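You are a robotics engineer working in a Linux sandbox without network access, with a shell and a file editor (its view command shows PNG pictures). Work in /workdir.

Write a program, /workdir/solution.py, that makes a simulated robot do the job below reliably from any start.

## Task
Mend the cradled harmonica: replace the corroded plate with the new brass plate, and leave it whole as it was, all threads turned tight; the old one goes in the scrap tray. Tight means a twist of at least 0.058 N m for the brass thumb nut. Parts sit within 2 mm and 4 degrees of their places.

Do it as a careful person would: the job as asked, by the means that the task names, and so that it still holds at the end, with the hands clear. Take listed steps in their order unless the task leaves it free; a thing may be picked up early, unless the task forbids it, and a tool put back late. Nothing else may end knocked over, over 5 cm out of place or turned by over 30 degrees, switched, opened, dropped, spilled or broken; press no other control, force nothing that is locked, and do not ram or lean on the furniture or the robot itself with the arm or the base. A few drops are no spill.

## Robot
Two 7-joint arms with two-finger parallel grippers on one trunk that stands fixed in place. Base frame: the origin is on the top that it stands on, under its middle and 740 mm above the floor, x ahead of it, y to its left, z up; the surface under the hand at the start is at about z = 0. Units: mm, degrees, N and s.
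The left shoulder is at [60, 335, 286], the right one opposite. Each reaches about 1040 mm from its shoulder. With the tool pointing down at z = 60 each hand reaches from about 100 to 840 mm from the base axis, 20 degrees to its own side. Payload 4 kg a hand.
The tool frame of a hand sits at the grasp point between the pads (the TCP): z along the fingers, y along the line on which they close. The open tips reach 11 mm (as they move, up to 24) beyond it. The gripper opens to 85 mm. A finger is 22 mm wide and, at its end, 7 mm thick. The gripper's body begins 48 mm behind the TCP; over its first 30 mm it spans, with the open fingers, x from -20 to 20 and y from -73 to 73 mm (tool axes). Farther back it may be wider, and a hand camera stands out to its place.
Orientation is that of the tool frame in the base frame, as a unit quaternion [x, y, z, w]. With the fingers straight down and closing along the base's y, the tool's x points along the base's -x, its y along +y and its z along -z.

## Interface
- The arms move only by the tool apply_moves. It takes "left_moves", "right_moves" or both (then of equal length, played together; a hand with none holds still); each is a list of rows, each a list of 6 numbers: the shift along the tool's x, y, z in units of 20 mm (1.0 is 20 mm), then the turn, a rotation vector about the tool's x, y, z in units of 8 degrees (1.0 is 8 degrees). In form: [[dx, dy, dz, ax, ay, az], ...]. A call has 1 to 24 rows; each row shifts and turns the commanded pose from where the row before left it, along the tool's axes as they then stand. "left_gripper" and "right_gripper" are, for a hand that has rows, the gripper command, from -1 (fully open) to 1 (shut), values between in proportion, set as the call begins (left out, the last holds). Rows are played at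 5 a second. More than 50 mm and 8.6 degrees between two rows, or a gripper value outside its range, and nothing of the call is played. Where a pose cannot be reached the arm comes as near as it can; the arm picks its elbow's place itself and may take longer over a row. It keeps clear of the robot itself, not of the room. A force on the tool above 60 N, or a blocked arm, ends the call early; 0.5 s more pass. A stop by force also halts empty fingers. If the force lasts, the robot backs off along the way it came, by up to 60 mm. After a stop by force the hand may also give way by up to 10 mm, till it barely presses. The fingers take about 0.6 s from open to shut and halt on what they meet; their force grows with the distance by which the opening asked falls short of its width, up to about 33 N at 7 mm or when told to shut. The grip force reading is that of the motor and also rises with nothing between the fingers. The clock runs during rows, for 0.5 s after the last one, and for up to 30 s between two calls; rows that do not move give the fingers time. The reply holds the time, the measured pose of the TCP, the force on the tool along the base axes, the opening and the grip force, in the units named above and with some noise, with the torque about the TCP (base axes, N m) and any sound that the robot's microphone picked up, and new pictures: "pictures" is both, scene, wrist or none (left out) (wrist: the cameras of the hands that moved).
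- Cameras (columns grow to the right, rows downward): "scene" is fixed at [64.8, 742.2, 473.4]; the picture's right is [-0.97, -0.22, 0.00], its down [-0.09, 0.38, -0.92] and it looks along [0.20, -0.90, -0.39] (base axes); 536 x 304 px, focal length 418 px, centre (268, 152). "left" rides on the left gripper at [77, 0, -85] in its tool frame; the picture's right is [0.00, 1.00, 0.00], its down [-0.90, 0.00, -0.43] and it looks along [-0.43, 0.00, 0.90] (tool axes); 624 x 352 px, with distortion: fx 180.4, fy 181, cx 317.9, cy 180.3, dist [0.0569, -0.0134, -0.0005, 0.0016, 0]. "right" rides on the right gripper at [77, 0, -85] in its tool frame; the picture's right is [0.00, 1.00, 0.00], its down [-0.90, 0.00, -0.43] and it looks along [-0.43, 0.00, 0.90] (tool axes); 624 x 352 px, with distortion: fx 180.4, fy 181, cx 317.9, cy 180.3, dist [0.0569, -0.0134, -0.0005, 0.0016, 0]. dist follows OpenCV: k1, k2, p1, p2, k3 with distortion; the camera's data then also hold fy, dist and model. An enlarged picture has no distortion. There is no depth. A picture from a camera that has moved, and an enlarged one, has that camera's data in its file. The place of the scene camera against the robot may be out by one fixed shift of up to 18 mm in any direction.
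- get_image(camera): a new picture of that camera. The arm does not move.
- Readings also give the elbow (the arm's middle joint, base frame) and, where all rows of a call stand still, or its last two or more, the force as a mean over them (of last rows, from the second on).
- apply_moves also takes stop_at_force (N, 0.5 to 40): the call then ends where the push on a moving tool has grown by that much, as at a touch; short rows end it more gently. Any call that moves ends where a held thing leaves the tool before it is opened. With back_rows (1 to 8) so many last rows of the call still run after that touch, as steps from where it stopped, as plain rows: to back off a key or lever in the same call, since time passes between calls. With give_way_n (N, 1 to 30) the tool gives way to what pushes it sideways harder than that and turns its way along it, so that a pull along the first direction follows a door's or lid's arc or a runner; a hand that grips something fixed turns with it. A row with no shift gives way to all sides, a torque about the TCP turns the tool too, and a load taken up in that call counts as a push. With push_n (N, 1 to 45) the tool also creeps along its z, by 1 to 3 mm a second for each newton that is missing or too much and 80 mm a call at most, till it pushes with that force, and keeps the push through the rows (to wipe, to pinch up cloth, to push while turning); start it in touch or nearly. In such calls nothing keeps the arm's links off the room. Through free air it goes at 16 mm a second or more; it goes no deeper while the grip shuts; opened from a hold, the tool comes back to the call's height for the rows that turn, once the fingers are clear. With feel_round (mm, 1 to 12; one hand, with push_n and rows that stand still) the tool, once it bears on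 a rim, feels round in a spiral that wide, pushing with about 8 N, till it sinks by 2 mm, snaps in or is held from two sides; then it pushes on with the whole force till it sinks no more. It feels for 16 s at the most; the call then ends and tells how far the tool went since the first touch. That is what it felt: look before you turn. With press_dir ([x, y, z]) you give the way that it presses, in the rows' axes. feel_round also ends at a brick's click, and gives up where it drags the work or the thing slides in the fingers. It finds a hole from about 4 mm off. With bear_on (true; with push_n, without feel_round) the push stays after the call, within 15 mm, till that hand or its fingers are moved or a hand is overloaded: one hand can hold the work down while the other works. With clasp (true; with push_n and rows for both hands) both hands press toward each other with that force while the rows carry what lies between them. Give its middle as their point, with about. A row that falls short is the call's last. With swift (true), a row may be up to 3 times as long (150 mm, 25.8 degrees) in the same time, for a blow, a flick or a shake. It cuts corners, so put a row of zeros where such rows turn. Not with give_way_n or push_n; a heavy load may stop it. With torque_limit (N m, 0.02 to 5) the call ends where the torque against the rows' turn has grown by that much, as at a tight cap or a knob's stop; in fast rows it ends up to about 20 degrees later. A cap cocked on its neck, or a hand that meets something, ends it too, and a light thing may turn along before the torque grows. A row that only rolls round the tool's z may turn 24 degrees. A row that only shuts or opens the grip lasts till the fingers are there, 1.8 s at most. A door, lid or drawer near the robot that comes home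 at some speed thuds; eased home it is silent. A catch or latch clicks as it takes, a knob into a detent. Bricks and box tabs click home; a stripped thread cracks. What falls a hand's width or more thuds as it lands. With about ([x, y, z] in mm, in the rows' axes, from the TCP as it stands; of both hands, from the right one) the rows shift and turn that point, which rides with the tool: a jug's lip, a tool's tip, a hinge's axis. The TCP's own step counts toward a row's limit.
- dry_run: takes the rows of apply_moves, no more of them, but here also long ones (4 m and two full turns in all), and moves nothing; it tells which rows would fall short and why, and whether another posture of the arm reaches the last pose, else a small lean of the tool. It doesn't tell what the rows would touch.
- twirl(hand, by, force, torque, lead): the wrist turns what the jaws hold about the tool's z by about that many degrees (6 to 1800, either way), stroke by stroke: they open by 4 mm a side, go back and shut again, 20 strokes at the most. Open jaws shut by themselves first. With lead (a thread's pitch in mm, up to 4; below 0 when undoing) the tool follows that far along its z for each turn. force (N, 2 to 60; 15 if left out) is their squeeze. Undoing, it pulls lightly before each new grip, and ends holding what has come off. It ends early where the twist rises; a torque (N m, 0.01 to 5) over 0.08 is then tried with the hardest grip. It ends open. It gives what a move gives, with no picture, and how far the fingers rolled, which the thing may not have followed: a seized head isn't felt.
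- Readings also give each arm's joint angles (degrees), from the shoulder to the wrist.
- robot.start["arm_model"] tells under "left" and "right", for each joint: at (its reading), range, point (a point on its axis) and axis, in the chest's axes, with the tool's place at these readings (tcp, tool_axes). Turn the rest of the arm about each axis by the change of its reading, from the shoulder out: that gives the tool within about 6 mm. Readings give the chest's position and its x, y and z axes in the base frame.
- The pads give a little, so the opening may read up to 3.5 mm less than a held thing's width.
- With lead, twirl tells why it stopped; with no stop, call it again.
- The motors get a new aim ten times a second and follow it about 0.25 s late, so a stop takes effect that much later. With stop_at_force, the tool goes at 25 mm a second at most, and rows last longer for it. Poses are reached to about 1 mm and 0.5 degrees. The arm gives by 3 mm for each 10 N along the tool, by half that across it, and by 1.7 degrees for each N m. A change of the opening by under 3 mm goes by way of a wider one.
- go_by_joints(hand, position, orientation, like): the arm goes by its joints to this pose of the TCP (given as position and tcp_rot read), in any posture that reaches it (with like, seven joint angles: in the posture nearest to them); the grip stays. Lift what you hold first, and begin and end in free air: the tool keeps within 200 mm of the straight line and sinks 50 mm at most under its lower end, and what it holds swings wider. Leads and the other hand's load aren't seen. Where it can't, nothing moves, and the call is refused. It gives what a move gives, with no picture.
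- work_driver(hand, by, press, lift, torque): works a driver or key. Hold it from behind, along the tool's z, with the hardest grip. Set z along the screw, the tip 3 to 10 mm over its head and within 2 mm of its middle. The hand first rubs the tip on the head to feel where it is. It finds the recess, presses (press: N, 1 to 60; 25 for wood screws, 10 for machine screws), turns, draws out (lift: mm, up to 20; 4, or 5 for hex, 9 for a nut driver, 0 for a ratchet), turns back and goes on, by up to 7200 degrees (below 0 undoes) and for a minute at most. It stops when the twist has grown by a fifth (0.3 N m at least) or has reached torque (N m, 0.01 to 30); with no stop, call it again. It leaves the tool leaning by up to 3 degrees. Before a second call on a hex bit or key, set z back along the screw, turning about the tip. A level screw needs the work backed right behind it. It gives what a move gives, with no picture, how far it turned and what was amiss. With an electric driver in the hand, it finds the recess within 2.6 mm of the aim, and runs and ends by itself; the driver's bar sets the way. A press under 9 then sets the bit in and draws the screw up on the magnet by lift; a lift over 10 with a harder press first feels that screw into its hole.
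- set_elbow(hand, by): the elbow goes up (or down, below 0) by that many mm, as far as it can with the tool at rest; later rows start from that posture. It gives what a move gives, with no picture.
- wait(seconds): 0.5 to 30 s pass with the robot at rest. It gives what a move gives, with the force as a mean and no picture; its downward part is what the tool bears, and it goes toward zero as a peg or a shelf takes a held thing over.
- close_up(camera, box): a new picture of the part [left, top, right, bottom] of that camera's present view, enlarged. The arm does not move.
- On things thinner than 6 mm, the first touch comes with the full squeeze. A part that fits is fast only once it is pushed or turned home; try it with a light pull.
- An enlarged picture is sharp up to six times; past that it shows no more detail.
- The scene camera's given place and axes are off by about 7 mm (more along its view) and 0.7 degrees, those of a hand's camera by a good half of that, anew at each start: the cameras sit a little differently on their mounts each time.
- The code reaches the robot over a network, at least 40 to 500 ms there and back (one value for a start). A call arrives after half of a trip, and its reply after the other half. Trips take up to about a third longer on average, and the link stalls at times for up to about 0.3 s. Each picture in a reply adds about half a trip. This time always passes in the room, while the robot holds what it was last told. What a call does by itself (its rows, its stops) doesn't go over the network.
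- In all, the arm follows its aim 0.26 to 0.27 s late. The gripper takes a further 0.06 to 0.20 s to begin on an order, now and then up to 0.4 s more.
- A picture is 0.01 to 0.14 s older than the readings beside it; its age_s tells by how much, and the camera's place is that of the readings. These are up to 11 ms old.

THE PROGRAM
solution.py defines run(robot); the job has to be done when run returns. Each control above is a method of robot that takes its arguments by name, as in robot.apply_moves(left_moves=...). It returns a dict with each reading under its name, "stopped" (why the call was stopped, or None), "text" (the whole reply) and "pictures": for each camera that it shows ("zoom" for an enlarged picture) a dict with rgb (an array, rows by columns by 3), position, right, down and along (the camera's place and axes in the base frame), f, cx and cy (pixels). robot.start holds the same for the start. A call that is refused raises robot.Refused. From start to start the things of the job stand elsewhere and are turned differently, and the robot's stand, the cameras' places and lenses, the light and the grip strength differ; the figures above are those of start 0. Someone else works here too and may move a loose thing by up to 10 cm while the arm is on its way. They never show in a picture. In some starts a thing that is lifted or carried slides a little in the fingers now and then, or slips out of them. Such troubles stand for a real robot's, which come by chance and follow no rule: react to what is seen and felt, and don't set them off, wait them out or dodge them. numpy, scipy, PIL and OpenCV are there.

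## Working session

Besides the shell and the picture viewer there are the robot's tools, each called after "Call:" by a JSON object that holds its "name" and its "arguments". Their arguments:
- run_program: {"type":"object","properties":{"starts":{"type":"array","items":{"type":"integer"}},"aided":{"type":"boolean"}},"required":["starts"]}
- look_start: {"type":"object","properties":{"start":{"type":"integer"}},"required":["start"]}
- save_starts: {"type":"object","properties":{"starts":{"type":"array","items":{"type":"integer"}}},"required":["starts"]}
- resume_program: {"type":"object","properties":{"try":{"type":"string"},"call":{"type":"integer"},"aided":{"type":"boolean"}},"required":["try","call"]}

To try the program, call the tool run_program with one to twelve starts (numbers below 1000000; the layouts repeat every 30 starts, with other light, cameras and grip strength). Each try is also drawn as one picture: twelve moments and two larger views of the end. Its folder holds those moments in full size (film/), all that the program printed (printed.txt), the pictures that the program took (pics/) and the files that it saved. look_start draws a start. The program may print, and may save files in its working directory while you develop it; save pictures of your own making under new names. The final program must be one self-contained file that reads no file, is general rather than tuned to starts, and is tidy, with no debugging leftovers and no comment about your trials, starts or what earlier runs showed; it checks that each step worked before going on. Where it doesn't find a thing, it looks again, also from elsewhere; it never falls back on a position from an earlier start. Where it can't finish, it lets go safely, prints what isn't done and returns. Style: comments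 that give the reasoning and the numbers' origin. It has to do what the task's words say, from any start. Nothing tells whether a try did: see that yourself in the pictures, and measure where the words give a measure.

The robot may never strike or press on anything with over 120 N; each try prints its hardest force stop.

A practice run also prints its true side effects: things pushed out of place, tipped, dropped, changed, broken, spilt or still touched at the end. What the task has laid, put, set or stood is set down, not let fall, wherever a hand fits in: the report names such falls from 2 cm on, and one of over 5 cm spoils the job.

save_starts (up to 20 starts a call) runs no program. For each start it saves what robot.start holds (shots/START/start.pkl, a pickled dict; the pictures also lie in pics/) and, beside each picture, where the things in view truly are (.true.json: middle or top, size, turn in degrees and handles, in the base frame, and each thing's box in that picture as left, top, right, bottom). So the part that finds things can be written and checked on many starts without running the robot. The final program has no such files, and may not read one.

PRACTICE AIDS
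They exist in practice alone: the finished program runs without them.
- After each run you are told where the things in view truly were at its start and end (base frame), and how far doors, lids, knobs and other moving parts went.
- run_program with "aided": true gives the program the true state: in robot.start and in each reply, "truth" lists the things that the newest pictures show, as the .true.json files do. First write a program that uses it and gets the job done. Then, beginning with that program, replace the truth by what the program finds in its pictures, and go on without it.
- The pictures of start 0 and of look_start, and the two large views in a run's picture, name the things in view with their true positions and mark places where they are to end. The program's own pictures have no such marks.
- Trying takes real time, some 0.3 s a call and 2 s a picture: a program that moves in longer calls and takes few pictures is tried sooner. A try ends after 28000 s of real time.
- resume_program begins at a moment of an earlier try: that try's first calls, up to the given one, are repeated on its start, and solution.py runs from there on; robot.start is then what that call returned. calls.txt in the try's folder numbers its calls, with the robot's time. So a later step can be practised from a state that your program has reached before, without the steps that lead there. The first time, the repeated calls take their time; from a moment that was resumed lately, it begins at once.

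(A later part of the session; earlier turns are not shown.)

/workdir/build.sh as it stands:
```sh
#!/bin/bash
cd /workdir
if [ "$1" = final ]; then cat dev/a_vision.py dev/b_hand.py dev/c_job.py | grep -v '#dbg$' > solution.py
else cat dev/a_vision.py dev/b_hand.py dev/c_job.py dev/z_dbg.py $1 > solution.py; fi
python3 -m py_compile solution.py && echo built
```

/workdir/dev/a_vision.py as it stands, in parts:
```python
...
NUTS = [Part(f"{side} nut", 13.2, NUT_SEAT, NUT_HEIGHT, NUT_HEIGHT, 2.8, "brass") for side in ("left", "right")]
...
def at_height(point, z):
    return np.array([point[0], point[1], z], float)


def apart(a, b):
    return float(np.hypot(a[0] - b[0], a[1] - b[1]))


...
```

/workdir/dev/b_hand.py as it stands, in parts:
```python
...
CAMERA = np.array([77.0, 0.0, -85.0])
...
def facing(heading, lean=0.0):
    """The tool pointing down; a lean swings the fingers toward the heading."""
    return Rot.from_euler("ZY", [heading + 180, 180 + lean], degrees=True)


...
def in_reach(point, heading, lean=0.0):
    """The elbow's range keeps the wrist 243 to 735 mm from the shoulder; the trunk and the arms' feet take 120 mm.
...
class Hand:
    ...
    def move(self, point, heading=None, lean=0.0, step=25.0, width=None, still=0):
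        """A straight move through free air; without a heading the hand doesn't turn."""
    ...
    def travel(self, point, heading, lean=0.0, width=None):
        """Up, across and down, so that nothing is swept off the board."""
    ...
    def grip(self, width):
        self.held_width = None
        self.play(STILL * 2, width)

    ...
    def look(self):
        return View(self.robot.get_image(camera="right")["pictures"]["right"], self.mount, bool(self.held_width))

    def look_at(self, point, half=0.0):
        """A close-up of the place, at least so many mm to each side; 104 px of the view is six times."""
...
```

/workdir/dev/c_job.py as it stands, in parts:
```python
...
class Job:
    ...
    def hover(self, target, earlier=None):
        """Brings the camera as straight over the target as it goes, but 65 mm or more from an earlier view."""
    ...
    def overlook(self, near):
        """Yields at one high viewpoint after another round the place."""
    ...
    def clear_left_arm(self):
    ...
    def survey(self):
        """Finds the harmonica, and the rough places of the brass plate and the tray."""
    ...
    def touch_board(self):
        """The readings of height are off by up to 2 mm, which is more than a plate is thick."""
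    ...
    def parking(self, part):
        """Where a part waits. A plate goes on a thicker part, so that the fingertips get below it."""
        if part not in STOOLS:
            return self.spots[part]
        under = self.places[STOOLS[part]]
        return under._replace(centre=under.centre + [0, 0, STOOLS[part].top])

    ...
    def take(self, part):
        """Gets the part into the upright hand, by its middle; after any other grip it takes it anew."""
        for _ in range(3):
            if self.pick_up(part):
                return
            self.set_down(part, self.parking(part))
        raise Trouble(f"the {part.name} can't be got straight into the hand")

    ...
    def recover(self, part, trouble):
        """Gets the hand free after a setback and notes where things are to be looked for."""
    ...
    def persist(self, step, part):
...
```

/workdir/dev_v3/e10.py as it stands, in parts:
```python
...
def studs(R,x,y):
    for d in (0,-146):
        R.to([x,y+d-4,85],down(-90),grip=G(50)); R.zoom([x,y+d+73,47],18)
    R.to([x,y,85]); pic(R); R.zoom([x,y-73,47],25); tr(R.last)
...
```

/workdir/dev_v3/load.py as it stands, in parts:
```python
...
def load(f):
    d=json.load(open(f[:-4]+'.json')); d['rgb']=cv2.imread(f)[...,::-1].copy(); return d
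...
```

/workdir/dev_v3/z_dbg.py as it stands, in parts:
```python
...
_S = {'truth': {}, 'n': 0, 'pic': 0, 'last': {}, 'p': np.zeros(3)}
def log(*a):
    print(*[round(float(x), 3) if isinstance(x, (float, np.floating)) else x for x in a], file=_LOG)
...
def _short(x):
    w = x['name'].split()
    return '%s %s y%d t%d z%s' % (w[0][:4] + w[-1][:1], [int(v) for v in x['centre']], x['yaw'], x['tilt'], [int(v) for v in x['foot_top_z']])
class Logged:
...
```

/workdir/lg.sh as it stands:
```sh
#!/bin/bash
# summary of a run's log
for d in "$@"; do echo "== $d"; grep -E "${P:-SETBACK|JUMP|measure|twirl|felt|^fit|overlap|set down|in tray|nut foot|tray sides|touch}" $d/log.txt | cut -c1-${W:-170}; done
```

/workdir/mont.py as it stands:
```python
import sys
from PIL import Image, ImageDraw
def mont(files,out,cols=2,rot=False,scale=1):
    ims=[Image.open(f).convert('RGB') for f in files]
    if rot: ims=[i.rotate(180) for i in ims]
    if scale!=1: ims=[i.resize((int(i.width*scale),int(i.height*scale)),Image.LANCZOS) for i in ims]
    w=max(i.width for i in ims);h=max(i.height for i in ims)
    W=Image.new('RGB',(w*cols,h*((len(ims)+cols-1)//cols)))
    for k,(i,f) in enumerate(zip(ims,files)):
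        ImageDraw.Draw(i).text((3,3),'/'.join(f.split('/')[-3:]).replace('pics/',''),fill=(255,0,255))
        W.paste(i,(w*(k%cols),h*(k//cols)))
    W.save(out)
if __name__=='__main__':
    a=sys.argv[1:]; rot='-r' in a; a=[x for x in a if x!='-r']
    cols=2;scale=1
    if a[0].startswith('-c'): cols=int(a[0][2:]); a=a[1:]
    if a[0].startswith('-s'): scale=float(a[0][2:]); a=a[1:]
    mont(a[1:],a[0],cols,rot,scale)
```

View /tmp/m.png

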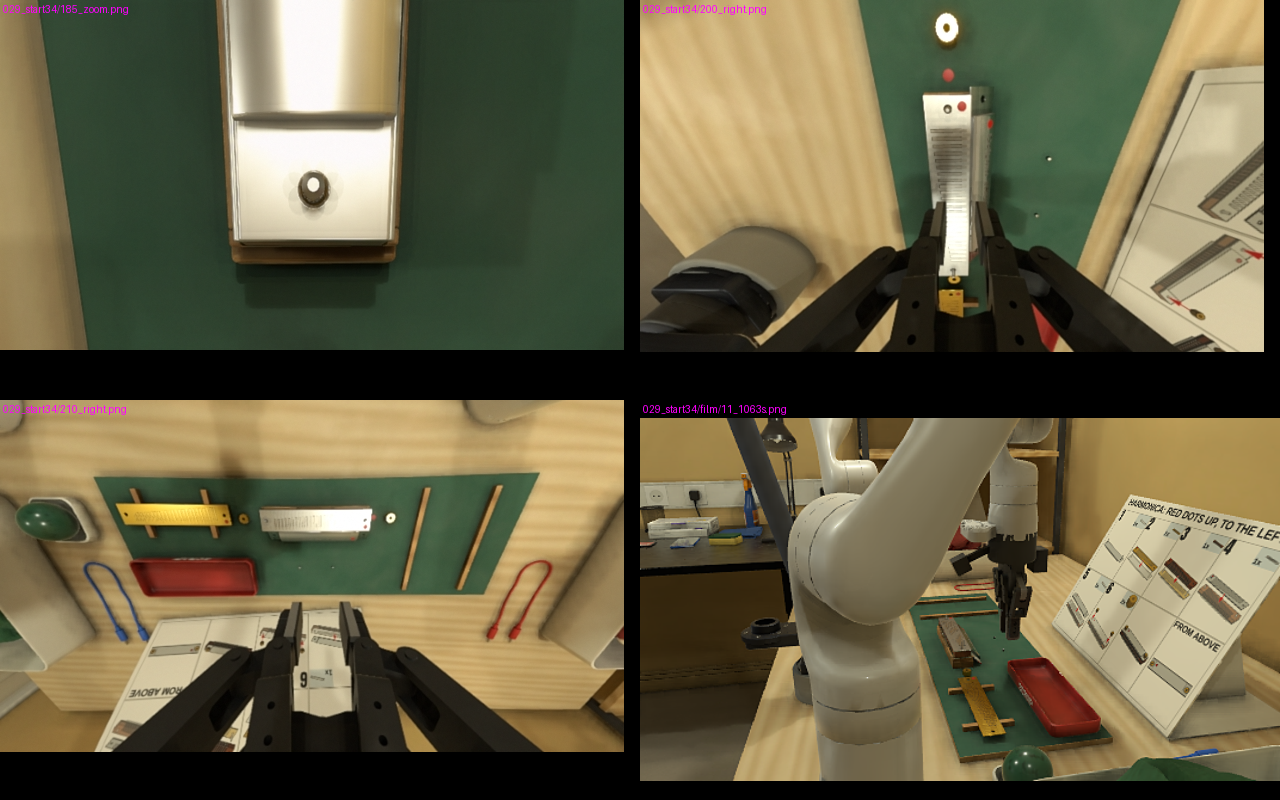

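```bash
cd /workdir && cat > dev/x5.py <<'E'

import json, os
from PIL import Image
def truth_of(job, key):
    job.hand.look()
    return [x for x in _S['truth'] if key in x['name'] and 'centre' in x]
def snap(job, name, point, half, heading=180, lean=55, dist=130):
    hand = job.hand
    turn = facing(heading, lean)
    eye_dir = turn.apply([-0.43, 0, 0.903])
    p = point - eye_dir * dist - turn.apply(CAMERA)
    log('snap at', p, in_reach(p, heading, lean))
    hand.travel(at_height(p, 150), heading, 0)
    hand.move(p, heading, lean)
    v = hand.look_at(point, half)
    Image.fromarray(v.rgb.astype(np.uint8)).save(name + '.png')
    hand.move(at_height(p, 150), heading, 0)
def run(robot):
    robot = Logged(robot)
    job = Job(robot); hand = job.hand
    rng = np.random.default_rng(int(abs(robot.start['right_position'][0] * 10)))
    job.clear_left_arm(); job.survey(); job.touch_board()
    nut = NUTS[1]
    job.persist(job.unscrew, nut)
    try:
        for k in range(14):
            job.take(nut)
            way = job.parking(nut).centre - job.studs[1]
            d = rng.uniform(3, 47)
            point = job.studs[1] + way / np.linalg.norm(way[:2]) * d
            hand.move(at_height(point, hand.p[2]), 90)
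            hand.grip(hand.width + 9)
            log('DROP', round(d), point, [_short(x) for x in truth_of(job, 'nut')])
            job.recover(nut, None)
            next(job.overlook(job.studs[1]))
            t = min(truth_of(job, 'nut'), key=lambda x: apart(x['centre'], job.studs[1]))
            print(round(d), _short(t))
            if t['tilt'] > 20:
                v = hand.look_at(np.array(t['centre']), 25)
                job.hover(np.array(t['centre']))
                v = hand.look_at(np.array(t['centre']), 25)
                Image.fromarray(v.rgb.astype(np.uint8)).save('tipped.png')
                break
    except Trouble as t:
        print('FAILED', round(d), t)
E
./build.sh dev/x5.py
```

```text
built
```

Call:
{"name": "run_program", "arguments": {"starts": [30,32,34,39], "aided": true}}

```text
start 30: the program ran to its end; ended at 309 s after 169 calls; force stops 0; side effects: none; picture: runs/030_start30/film.png
truly, at the start (base frame, mm): brass plate middle [212.0, -120.0, 18.0], turned -90.0 degrees; wooden comb middle [217.0, 95.0, 33.0], turned -90.0 degrees; silver plate middle [217.0, 95.0, 39.0], turned -90.0 degrees; top cover middle [217.0, 95.0, 43.0], turned -90.0 degrees; brass thumb nut middle [217.0, 168.0, 47.0], turned -90.0 degrees; brass thumb nut middle [217.0, 22.0, 47.0], turned -90.0 degrees; corroded plate middle [217.0, 95.0, 28.0], turned -90.0 degrees; harp scrap top [317.0, -115.0, 13.0], turned -90.0 degrees; scrap tray middle [317.0, -115.0, 19.0], turned -90.0 degrees; harmonica leaflet middle [505.0, 90.0, 133.0], turned -97.0 degrees; blue plug middle [459.0, -278.0, 6.0], turned -90.0 degrees; blue patch lead middle [362.0, -301.0, 3.0]; blue plug middle [459.0, -324.0, 6.0], turned -90.0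 degrees; trackball ball middle [214.0, -299.0, 31.0], turned 101.0 degrees; small white dish middle [214.0, -299.0, 10.0], turned -79.0 degrees; repair board middle [262.0, 95.0, 13.0], turned -90.0 degrees
truly, at the end (base frame, mm): brass plate middle [212.0, -120.0, 18.0], turned -90.0 degrees; wooden comb middle [217.0, 95.0, 33.0], turned -90.0 degrees; silver plate middle [217.0, 95.0, 39.0], turned -90.0 degrees; top cover middle [217.0, 95.0, 43.0], turned -90.0 degrees; brass thumb nut middle [217.0, 168.0, 47.0], turned -90.0 degrees; brass thumb nut middle [186.0, -19.0, 15.0], turned 147.0 degrees; corroded plate middle [217.0, 95.0, 28.0], turned -90.0 degrees; harp scrap top [317.0, -115.0, 13.0], turned -90.0 degrees; lower cover middle [217.0, 95.0, 34.0], turned -90.0 degrees; repair board middle [262.0, 95.0, 13.0], turned -90.0 degrees; scrap tray middle [317.0, -115.0, 19.0], turned -90.0 degrees; trackball ball middle [214.0, -299.0, 31.0], turned 101.0 degrees; small white dish middle [214.0, -299.0, 10.0], turned -79.0 degrees; harmonica leaflet middle [505.0, 90.0, 133.0], turned -97.0 degrees; blue patch lead middle [362.0, -301.0, 3.0]; red t-shirt middle [347.0, 683.0, 48.0]
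25 brasn [216, -3, 15] y155 t0 z[9, 20]
36 brasn [215, -12, 15] y160 t0 z[9, 20]
39 brasn [216, -18, 15] y150 t0 z[9, 20]
FAILED 39 the fingers missed the right nut

start 32: the program ran to its end; ended at 253 s after 136 calls; force stops 0; side effects: none; picture: runs/030_start32/film.png
truly, at the start (base frame, mm): brass plate middle [262.0, -170.0, 18.0], turned -90.0 degrees; wooden comb middle [267.0, 45.0, 33.0], turned -90.0 degrees; silver plate middle [267.0, 45.0, 39.0], turned -90.0 degrees; top cover middle [267.0, 45.0, 43.0], turned -90.0 degrees; brass thumb nut middle [267.0, 118.0, 47.0], turned -90.0 degrees; brass thumb nut middle [267.0, -28.0, 47.0], turned -90.0 degrees; corroded plate middle [267.0, 45.0, 28.0], turned -90.0 degrees; harmonica leaflet middle [556.0, 17.0, 133.0], turned -97.0 degrees; repair board middle [312.0, 45.0, 13.0], turned -90.0 degrees; lower cover middle [267.0, 45.0, 34.0], turned -90.0 degrees; blue plug middle [509.0, -328.0, 6.0], turned -90.0 degrees; blue patch lead middle [412.0, -351.0, 3.0]; blue plug middle [509.0, -373.0, 6.0], turned -90.0 degrees; trackball ball middle [276.0, -366.0, 31.0], turned 95.0 degrees; small white dish middle [276.0, -366.0, 10.0], turned -85.0 degrees; green t-shirt middle [369.0, -539.0, 50.0]
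truly, at the end (base frame, mm): brass plate middle [262.0, -170.0, 18.0], turned -90.0 degrees; wooden comb middle [267.0, 45.0, 33.0], turned -90.0 degrees; silver plate middle [267.0, 45.0, 39.0], turned -90.0 degrees; top cover middle [267.0, 45.0, 43.0], turned -90.0 degrees; brass thumb nut middle [267.0, 118.0, 47.0], turned -90.0 degrees; brass thumb nut middle [281.0, -56.0, 15.0], turned 107.0 degrees; corroded plate middle [267.0, 45.0, 28.0], turned -90.0 degrees; repair board middle [312.0, 45.0, 13.0], turned -90.0 degrees; lower cover middle [267.0, 45.0, 34.0], turned -90.0 degrees; harmonica leaflet middle [556.0, 17.0, 133.0], turned -97.0 degrees; scrap tray middle [166.0, -181.0, 10.0], turned -96.0 degrees; blue patch lead middle [412.0, -351.0, 3.0]; red t-shirt middle [397.0, 633.0, 48.0]; blue plug middle [509.0, -328.0, 6.0], turned -90.0 degrees; trackball ball middle [276.0, -366.0, 31.0], turned 95.0 degrees; small white dish middle [276.0, -366.0, 10.0], turned -85.0 degrees
27 brasn [266, -53, 15] y158 t0 z[9, 20]
30 brasn [281, -56, 15] y107 t90 z[6, 25]

start 34: the program ran to its end; ended at 283 s after 156 calls; force stops 0; side effects: none; picture: runs/030_start34/film.png
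truly, at the start (base frame, mm): brass plate middle [212.0, -120.0, 18.0], turned -90.0 degrees; wooden comb middle [217.0, 95.0, 33.0], turned -90.0 degrees; silver plate middle [217.0, 95.0, 39.0], turned -90.0 degrees; top cover middle [217.0, 95.0, 43.0], turned -90.0 degrees; brass thumb nut middle [217.0, 22.0, 47.0], turned -90.0 degrees; corroded plate middle [217.0, 95.0, 28.0], turned -90.0 degrees; harp scrap top [317.0, -115.0, 13.0], turned -90.0 degrees; harmonica leaflet middle [503.0, -17.0, 133.0], turned -87.0 degrees; red plug middle [459.0, 469.0, 6.0], turned -90.0 degrees; scrap tray middle [317.0, -115.0, 19.0], turned -90.0 degrees; red plug middle [459.0, 514.0, 6.0], turned -90.0 degrees; red patch lead middle [362.0, 492.0, 3.0]; blue plug middle [459.0, -278.0, 6.0], turned -90.0 degrees; blue plug middle [459.0, -323.0, 6.0], turned -90.0 degrees; blue patch lead middle [362.0, -301.0, 3.0]; repair board middle [262.0, 95.0, 13.0], turned -90.0 degrees
truly, at the end (base frame, mm): brass plate middle [212.0, -120.0, 18.0], turned -90.0 degrees; wooden comb middle [217.0, 95.0, 33.0], turned -90.0 degrees; silver plate middle [217.0, 95.0, 39.0], turned -90.0 degrees; top cover middle [217.0, 95.0, 43.0], turned -90.0 degrees; brass thumb nut middle [217.0, 168.0, 47.0], turned -90.0 degrees; brass thumb nut middle [217.0, 0.0, 15.0], turned -119.0 degrees; corroded plate middle [217.0, 95.0, 28.0], turned -90.0 degrees; harp scrap top [317.0, -115.0, 13.0], turned -90.0 degrees; repair board middle [262.0, 95.0, 13.0], turned -90.0 degrees; lower cover middle [217.0, 95.0, 34.0], turned -90.0 degrees; scrap tray middle [317.0, -115.0, 19.0], turned -90.0 degrees; harmonica leaflet middle [503.0, -17.0, 133.0], turned -87.0 degrees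; trackball ball middle [222.0, -296.0, 31.0], turned 90.0 degrees; red t-shirt middle [347.0, 683.0, 48.0]; small white dish middle [222.0, -296.0, 10.0], turned -90.0 degrees; blue patch lead middle [362.0, -301.0, 3.0]
4 brasn [213, -18, 15] y127 t0 z[9, 20]
15 brasn [217, 0, 15] y-119 t180 z[9, 20]

start 39: the program ran to its end; ended at 299 s after 133 calls; force stops 0; side effects: none; picture: runs/030_start39/film.png
truly, at the start (base frame, mm): brass plate middle [212.0, -120.0, 18.0], turned -90.0 degrees; wooden comb middle [217.0, 95.0, 33.0], turned -90.0 degrees; silver plate middle [217.0, 95.0, 39.0], turned -90.0 degrees; top cover middle [217.0, 95.0, 43.0], turned -90.0 degrees; brass thumb nut middle [217.0, 168.0, 47.0], turned -90.0 degrees; brass thumb nut middle [217.0, 22.0, 47.0], turned -90.0 degrees; corroded plate middle [217.0, 95.0, 28.0], turned -90.0 degrees; harp scrap top [317.0, -115.0, 13.0], turned -90.0 degrees; harmonica leaflet middle [500.0, 95.0, 133.0], turned -90.0 degrees; scrap tray middle [317.0, -115.0, 19.0], turned -90.0 degrees; red plug middle [459.0, 468.0, 6.0], turned -90.0 degrees; red plug middle [459.0, 514.0, 6.0], turned -90.0 degrees; red patch lead middle [362.0, 492.0, 3.0]; repair board middle [262.0, 95.0, 13.0], turned -90.0 degrees; lower cover middle [217.0, 95.0, 34.0], turned -90.0 degrees; blue plug middle [459.0, -278.0, 6.0], turned -90.0 degrees
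truly, at the end (base frame, mm): brass plate middle [212.0, -120.0, 18.0], turned -90.0 degrees; wooden comb middle [217.0, 95.0, 33.0], turned -90.0 degrees; silver plate middle [217.0, 95.0, 39.0], turned -90.0 degrees; top cover middle [217.0, 95.0, 43.0], turned -90.0 degrees; brass thumb nut middle [217.0, 168.0, 47.0], turned -90.0 degrees; brass thumb nut middle [199.0, -24.0, 15.0], turned 80.0 degrees; corroded plate middle [217.0, 95.0, 28.0], turned -90.0 degrees; harp scrap top [317.0, -115.0, 13.0], turned -90.0 degrees; scrap tray middle [317.0, -115.0, 19.0], turned -90.0 degrees; lower cover middle [217.0, 95.0, 34.0], turned -90.0 degrees; repair board middle [262.0, 95.0, 13.0], turned -90.0 degrees; harmonica leaflet middle [500.0, 95.0, 133.0], turned -90.0 degrees; trackball ball middle [177.0, -297.0, 31.0], turned 94.0 degrees; small white dish middle [177.0, -297.0, 10.0], turned -86.0 degrees; blue patch lead middle [362.0, -301.0, 3.0]; red t-shirt middle [347.0, 683.0, 48.0]
38 brasn [217, -16, 15] y158 t0 z[9, 20]
15 brasn [199, -24, 15] y80 t90 z[6, 25]
```

```bash
cd /workdir && python3 mont.py -c3 -s0.8 /tmp/m.png runs/030_start32/tipped.png runs/030_start34/tipped.png runs/030_start39/tipped.png; P="DROP|SETBACK|nut top|overlap|grasp|pull|set down|JUMP" ./lg.sh runs/030_start30; tail -12 runs/030_start30/log.txt | cut -c1-220
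```

```text
== runs/030_start30
pull right nut True -0.19
set down right nut 0.2
nut top [213.75 -17.75  20.41]
overlap 0.0 0.0 7.9
grasp right nut 12.5 shift [-0.05 -0.05 27.8 ] lean 0
pull right nut True -0.03
DROP 25 [216.19  -3.14  23.03] ['brasn [217, 168, 47] y-90 t0 z[41, 52]', 'brasn [216, -3, 15] y155 t0 z[9, 20]']
nut top [215.04  -3.47  19.95]
overlap 0.0 0.0 9.4
grasp right nut 12.8 shift [ 0.17  0.34 25.9 ] lean 0
pull right nut True -0.25
DROP 36 [216.22 -14.05  12.36] ['brasn [217, 168, 47] y-90 t0 z[41, 52]', 'brasn [215, -12, 15] y160 t0 z[9, 20]']
nut top [214.87 -12.12  20.68]
overlap 0.0 0.0 10.0
grasp right nut 13.0 shift [ 0.22  0.07 26.1 ] lean 0
pull right nut True -0.09
DROP 39 [216.23 -16.89   9.59] ['brasn [217, 168, 47] y-90 t0 z[41, 52]', 'brasn [216, -18, 15] y150 t0 z[9, 20]']
nut top [215.1  -17.79  19.87]
JUMP nut brasn [186, -19, 15] y147 t0 z[9, 20] call 163 hand [214.6 -17.9  48.8]
overlap 0.0 0.0 6.2
grasp right nut 8.8 shift [-0.61  0.9  29.2 ] lean 0
  #161 t295 n4  p [293.1  52.5  90.1] h89.5 F [-0.1  0.3 -0.2] T [-0.03, 0.03, -0.02] w 28.2 g 0.0 J [56, 34, -2, 103, 2, 42, 28] 
  #162 t297 n6 {'right_': 0.55} p [215.  -16.6  90.4] h89.7 F [ 0.  -0.4  0.5] T [0.02, -0.03, 0.0] w 19.5 g 0.1 J [60, 25, -3, 122, 3, 32, 23] 
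JUMP nut brasn [186, -19, 15] y147 t0 z[9, 20] call 163 hand [214.6 -17.9  48.8]
  #163 t299 n4 {'stop_a': 4} p [214.6 -17.9  49. ] h89.7 F [ 0.7 -0.9 -0.6] T [0.0, 0.03, -0.01] w 19.5 g 0.1 J [61, 31, -2, 124, 3, 24, 22] 
  #164 t302 n12 {'push_n': 1.5} p [214.2 -18.4  41.6] h89.7 F [-0.  -0.  -0.1] T [0.04, 0.01, 0.0] w 19.5 g 0.0 J [61, 32, -2, 124, 4, 22, 22] 
  #165 t304 n6 {'push_n': 1.5} p [214.2 -18.4  38.5] h89.7 F [-0.1 -0.1  0.1] T [0.0, -0.01, 0.02] w 19.5 g 0.0 J [61, 33, -2, 124, 4, 22, 22] 
  #166 t305 n3 {'push_n': 1.5} p [214.4 -18.   38.2] h89.7 F [0.6 0.3 1.2] T [0.03, 0.06, -0.02] w 19.3 g 0.1 J [61, 33, -2, 124, 4, 22, 22] 
  #167 t306 n3 {'push_n': 1.5} p [214.1 -18.6  38.2] h89.7 F [0.5 0.5 1.8] T [-0.04, 0.01, 0.04] w 19.7 g 0.1 J [61, 33, -2, 124, 4, 22, 22] 
overlap 0.0 0.0 6.2
  #168 t308 n2 {'right_': 0.81} p [214.1 -18.5  38.2] h89.7 F [-0.  -0.1  0.1] T [-0.02, -0.01, -0.01] w 8.8 g 0.0 J [61, 33, -2, 124, 4, 22, 22] 
  #169 t309 n2  p [214.2 -18.4  38.2] h89.7 F [0.  0.2 0.2] T [-0.01, 0.0, -0.01] w 8.8 g 0.0 J [61, 33, -2, 124, 4, 22, 22] 
grasp right nut 8.8 shift [-0.61  0.9  29.2 ] lean 0
```

View /tmp/m.png

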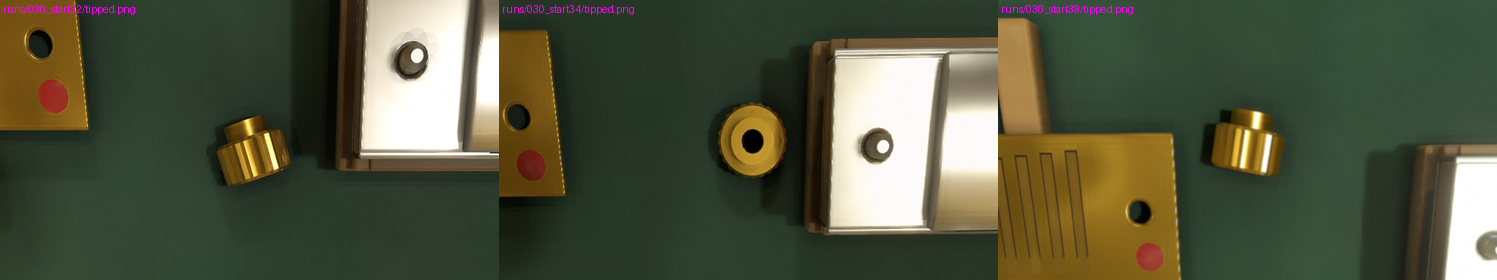

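```bash
cd /workdir && python3 - <<'E'
import pickle, json, glob
import numpy as np
s=pickle.load(open('shots/0/start.pkl','rb'))
for side in ('left','right'):
    m=s['arm_model'][side]
    print(side, type(m), m.keys() if isinstance(m,dict) else '')
    for j in m['joints'] if 'joints' in m else m: print('  ', j)
for k in range(30):
    T={}
    for f in glob.glob(f'shots/{k}/pics/*.true.json'):
        t=json.load(open(f))
        for x in (t if isinstance(t,list) else t.get('things',t)):
            T[x['name']]=x
    c=T.get('top cover',{}).get('centre'); l=T.get('harmonica leaflet',{})
    tall=[(n[:14],[int(v) for v in x['centre'][:2]],int(x['foot_top_z'][1])) for n,x in T.items() if 'foot_top_z' in x and x['foot_top_z'][1]>60 and 'leaflet' not in n]
    print(k,c and [int(v) for v in c[:2]],l.get('centre'),l.get('yaw'),tall)
E
```

```text
left <class 'dict'> dict_keys(['at', 'range', 'point', 'axis', 'slides', 'tcp', 'tool_axes'])
   at
   range
   point
   axis
   slides
   tcp
   tool_axes
right <class 'dict'> dict_keys(['at', 'range', 'point', 'axis', 'slides', 'tcp', 'tool_axes'])
   at
   range
   point
   axis
   slides
   tcp
   tool_axes
0 [217, 95] [505.0, 90.0, 133.0] -97.0 []
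1 [217, 95] [482.0, 27.0, 133.0] -89.0 []
2 [267, 45] [556.0, 17.0, 133.0] -97.0 []
3 [217, 95] [514.0, 189.0, 133.0] -86.0 []
4 [217, 95] [503.0, -17.0, 133.0] -87.0 [('white tub', [325, -485], 85)]
5 [267, -5] [548.0, -74.0, 133.0] -88.0 []
6 [217, 95] [512.0, 150.0, 133.0] -88.0 []
7 [217, 95] [497.0, -12.0, 133.0] -90.0 []
8 [267, 145] [550.0, 86.0, 133.0] -91.0 []
9 [217, 95] [500.0, 96.0, 133.0] -90.0 []
10 [217, 95] [483.0, 93.0, 133.0] -91.0 []
11 [217, 95] [478.0, 81.0, 133.0] -91.0 []
12 [267, 45] [559.0, 10.0, 133.0] -84.0 []
13 [267, 45] [557.0, 126.0, 133.0] -83.0 []
14 [217, 195] [500.0, 192.0, 133.0] -92.0 []
15 [217, 95] [513.0, 157.0, 133.0] -81.0 []
16 [217, 145] [512.0, 83.0, 133.0] -86.0 []
17 [267, 195] [558.0, 179.0, 133.0] -87.0 []
18 [217, 145] [507.0, 246.0, 133.0] -86.0 []
19 [217, 95] [488.0, 171.0, 133.0] -91.0 []
20 [217, 95] [508.0, 132.0, 133.0] -96.0 []
21 [217, 95] [513.0, 177.0, 133.0] -84.0 []
22 [217, 95] [480.0, 86.0, 133.0] -89.0 []
23 [217, 95] [502.0, 18.0, 133.0] -88.0 []
24 [217, 95] [511.0, 144.0, 133.0] -84.0 []
25 [217, 95] [493.0, -14.0, 133.0] -89.0 []
26 [217, 95] [487.0, -25.0, 133.0] -92.0 []
27 [217, 95] [495.0, 75.0, 133.0] -89.0 []
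28 [217, 145] [513.0, 195.0, 133.0] -83.0 []
29 [267, 95] [566.0, 4.0, 133.0] -98.0 []
```

```bash
cd /workdir && python3 - <<'E'
import pickle, json, glob
import numpy as np
np.set_printoptions(precision=1,suppress=True)
s=pickle.load(open('shots/0/start.pkl','rb'))
for side in ('left','right'):
    m=s['arm_model'][side]
    print(side)
    for k,v in m.items(): print('  ',k,np.array(v).tolist())
for k in range(0,30):
    s=pickle.load(open(f'shots/{k}/start.pkl','rb'))
    print(k, s['left_position'], s['right_position'], s['left_tcp_rot'], s['chest position'])
E
```

```text
left
   at [2.96, 1.42, -8.41, 95.26, 0.21, 83.34, 168.59]
   range [[-175.0, 175.0], [-126.0, 126.0], [-175.0, 175.0], [2.0, 145.0], [-175.0, 175.0], [-117.0, 117.0], [-175.0, 175.0]]
   point [[60.0, 330.0, -128.3], [60.3, 335.4, 0.0], [65.8, 341.5, 210.4], [69.7, 334.9, 420.7], [271.4, 287.8, 396.6], [374.5, 266.9, 384.3], [374.5, 266.7, 216.8]]
   axis [[0.0, 0.0, -1.0], [0.0516, 0.9987, 0.0], [0.0247, -0.0013, 0.9997], [0.197, 0.9804, -0.0036], [0.9737, -0.1961, -0.1159], [0.1974, 0.9803, 0.0], [0.0, 0.0, -1.0]]
   slides [False, False, False, False, False, False, False]
   tcp [374.5, 266.7, 74.8]
   tool_axes [[-1.0, -0.0004, 0.0], [-0.0004, 1.0, -0.0001], [0.0, 0.0, -1.0]]
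right
   at [25.97, 12.96, -16.38, 89.28, 3.7, 78.29, 137.32]
   range [[-175.0, 175.0], [-126.0, 126.0], [-175.0, 175.0], [2.0, 145.0], [-175.0, 175.0], [-117.0, 117.0], [-175.0, 175.0]]
   point [[60.0, -330.0, -128.3], [62.4, -334.8, 0.0], [107.6, -319.9, 205.1], [145.7, -294.5, 410.5], [291.5, -151.3, 368.6], [367.6, -80.9, 347.1], [367.4, -80.7, 179.6]]
   axis [[0.0, 0.0, 1.0], [-0.438, 0.899, 0.0], [-0.2017, -0.0982, -0.9745], [-0.6672, 0.7422, 0.0632], [-0.7195, -0.6641, 0.203], [-0.6782, 0.7349, 0.0], [0.0001, 0.0, 1.0]]
   slides [False, False, False, False, False, False, False]
   tcp [367.4, -80.7, 37.6]
   tool_axes [[-1.0, -0.0004, 0.0001], [-0.0004, 1.0, 0.0], [-0.0001, 0.0, -1.0]]
0 [374.5, 267.1, 360.4] [367.6, -80.6, 323.1] [0.0, 1.0, 0.0, 0.0] [-0.2, -0.1, 285.9]
1 [399.7, 227.2, 299.7] [371.3, -60.3, 305.1] [0.0, 1.0, 0.001, 0.0] [0.1, 0.1, 285.9]
2 [426.4, 172.1, 311.0] [411.0, -206.2, 354.0] [0.0, 1.0, 0.0, 0.0] [-0.1, 0.2, 285.9]
3 [502.7, 279.8, 291.8] [446.4, -109.6, 323.7] [0.0, 1.0, 0.0, 0.0] [-0.1, 0.1, 285.9]
4 [531.8, 336.6, 270.8] [437.2, -141.7, 262.4] [0.0, 1.0, 0.0, 0.0] [0.1, 0.0, 285.9]
5 [450.3, 92.7, 285.2] [470.4, -272.4, 295.0] [0.0, 1.0, 0.0, 0.0] [0.0, 0.0, 285.8]
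6 [412.4, 203.1, 296.0] [442.2, -126.5, 327.7] [0.0, 1.0, 0.0, 0.0] [-0.0, 0.1, 285.9]
7 [432.1, 330.5, 316.9] [439.7, -134.1, 291.3] [-0.001, 1.0, 0.0, 0.001] [0.0, -0.1, 285.7]
8 [493.9, 386.4, 313.7] [374.2, -37.2, 325.1] [0.0, 1.0, 0.0, 0.0] [0.1, -0.1, 285.8]
9 [462.3, 285.9, 326.1] [448.3, -102.8, 260.1] [0.0, 1.0, 0.0, 0.0] [0.1, 0.1, 285.8]
10 [381.8, 256.4, 306.6] [446.8, -109.8, 320.9] [0.0, 1.0, 0.0, 0.0] [0.1, -0.0, 285.8]
11 [392.7, 239.2, 362.4] [445.6, -114.1, 284.0] [0.0, 1.0, 0.0, 0.0] [0.1, -0.1, 285.5]
12 [444.7, 117.0, 296.0] [400.2, -226.9, 337.3] [0.0, 1.0, 0.0, 0.0] [0.1, -0.0, 285.6]
13 [417.2, 193.8, 360.8] [468.8, -275.2, 292.3] [-0.001, 1.0, 0.0, 0.0] [0.1, -0.1, 285.8]
14 [381.1, 436.4, 324.4] [376.2, 3.8, 324.9] [0.0, 1.0, 0.0, 0.0] [-0.0, 0.1, 285.8]
15 [384.9, 252.3, 319.7] [372.3, -54.9, 316.3] [-0.001, 1.0, 0.0, 0.001] [0.0, -0.2, 285.8]
16 [460.9, 468.7, 301.3] [373.9, 39.4, 283.3] [0.0, 1.0, 0.0, 0.0] [-0.0, 0.1, 285.7]
17 [515.3, 490.4, 307.1] [374.1, 39.4, 304.0] [-0.001, 1.0, 0.0, 0.0] [0.1, -0.0, 285.9]
18 [443.2, 443.6, 365.1] [375.7, -21.0, 266.7] [0.0, 1.0, 0.0, 0.0] [0.1, -0.1, 286.0]
19 [475.7, 327.5, 332.1] [443.0, -123.5, 270.5] [0.0, 1.0, 0.0, 0.001] [-0.0, -0.1, 286.0]
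20 [450.9, 303.7, 258.3] [368.1, -78.5, 327.7] [-0.001, 1.0, 0.0, 0.001] [-0.1, 0.0, 285.8]
21 [394.0, 237.3, 343.6] [441.5, -128.7, 292.1] [0.0, 1.0, 0.0, 0.0] [-0.0, -0.0, 285.7]
22 [505.1, 274.7, 283.3] [452.3, -82.3, 290.1] [0.0, 1.0, 0.0, 0.0] [-0.0, -0.0, 285.8]
23 [469.0, 274.2, 282.3] [372.2, -54.6, 344.1] [-0.001, 1.0, 0.001, 0.0] [0.1, -0.1, 285.7]
24 [466.6, 279.1, 304.2] [372.4, -54.6, 327.6] [0.0, 1.0, 0.0, 0.001] [-0.0, -0.0, 286.0]
25 [410.9, 206.7, 299.4] [450.8, -91.2, 291.1] [0.0, 1.0, 0.0, 0.0] [0.1, 0.0, 285.8]
26 [385.9, 250.2, 336.6] [440.7, -131.5, 337.6] [-0.001, 1.0, 0.0, 0.0] [-0.1, 0.1, 285.8]
27 [471.6, 270.2, 262.8] [443.4, -121.7, 310.5] [0.0, 1.0, 0.0, 0.0] [-0.0, 0.1, 285.7]
28 [513.0, 527.2, 297.6] [374.8, -31.9, 275.8] [0.0, 1.0, 0.0, 0.0] [-0.1, 0.0, 285.7]
29 [399.6, 227.6, 322.5] [366.2, -85.5, 341.1] [-0.001, 1.0, 0.0, 0.0] [0.0, -0.1, 285.7]
```

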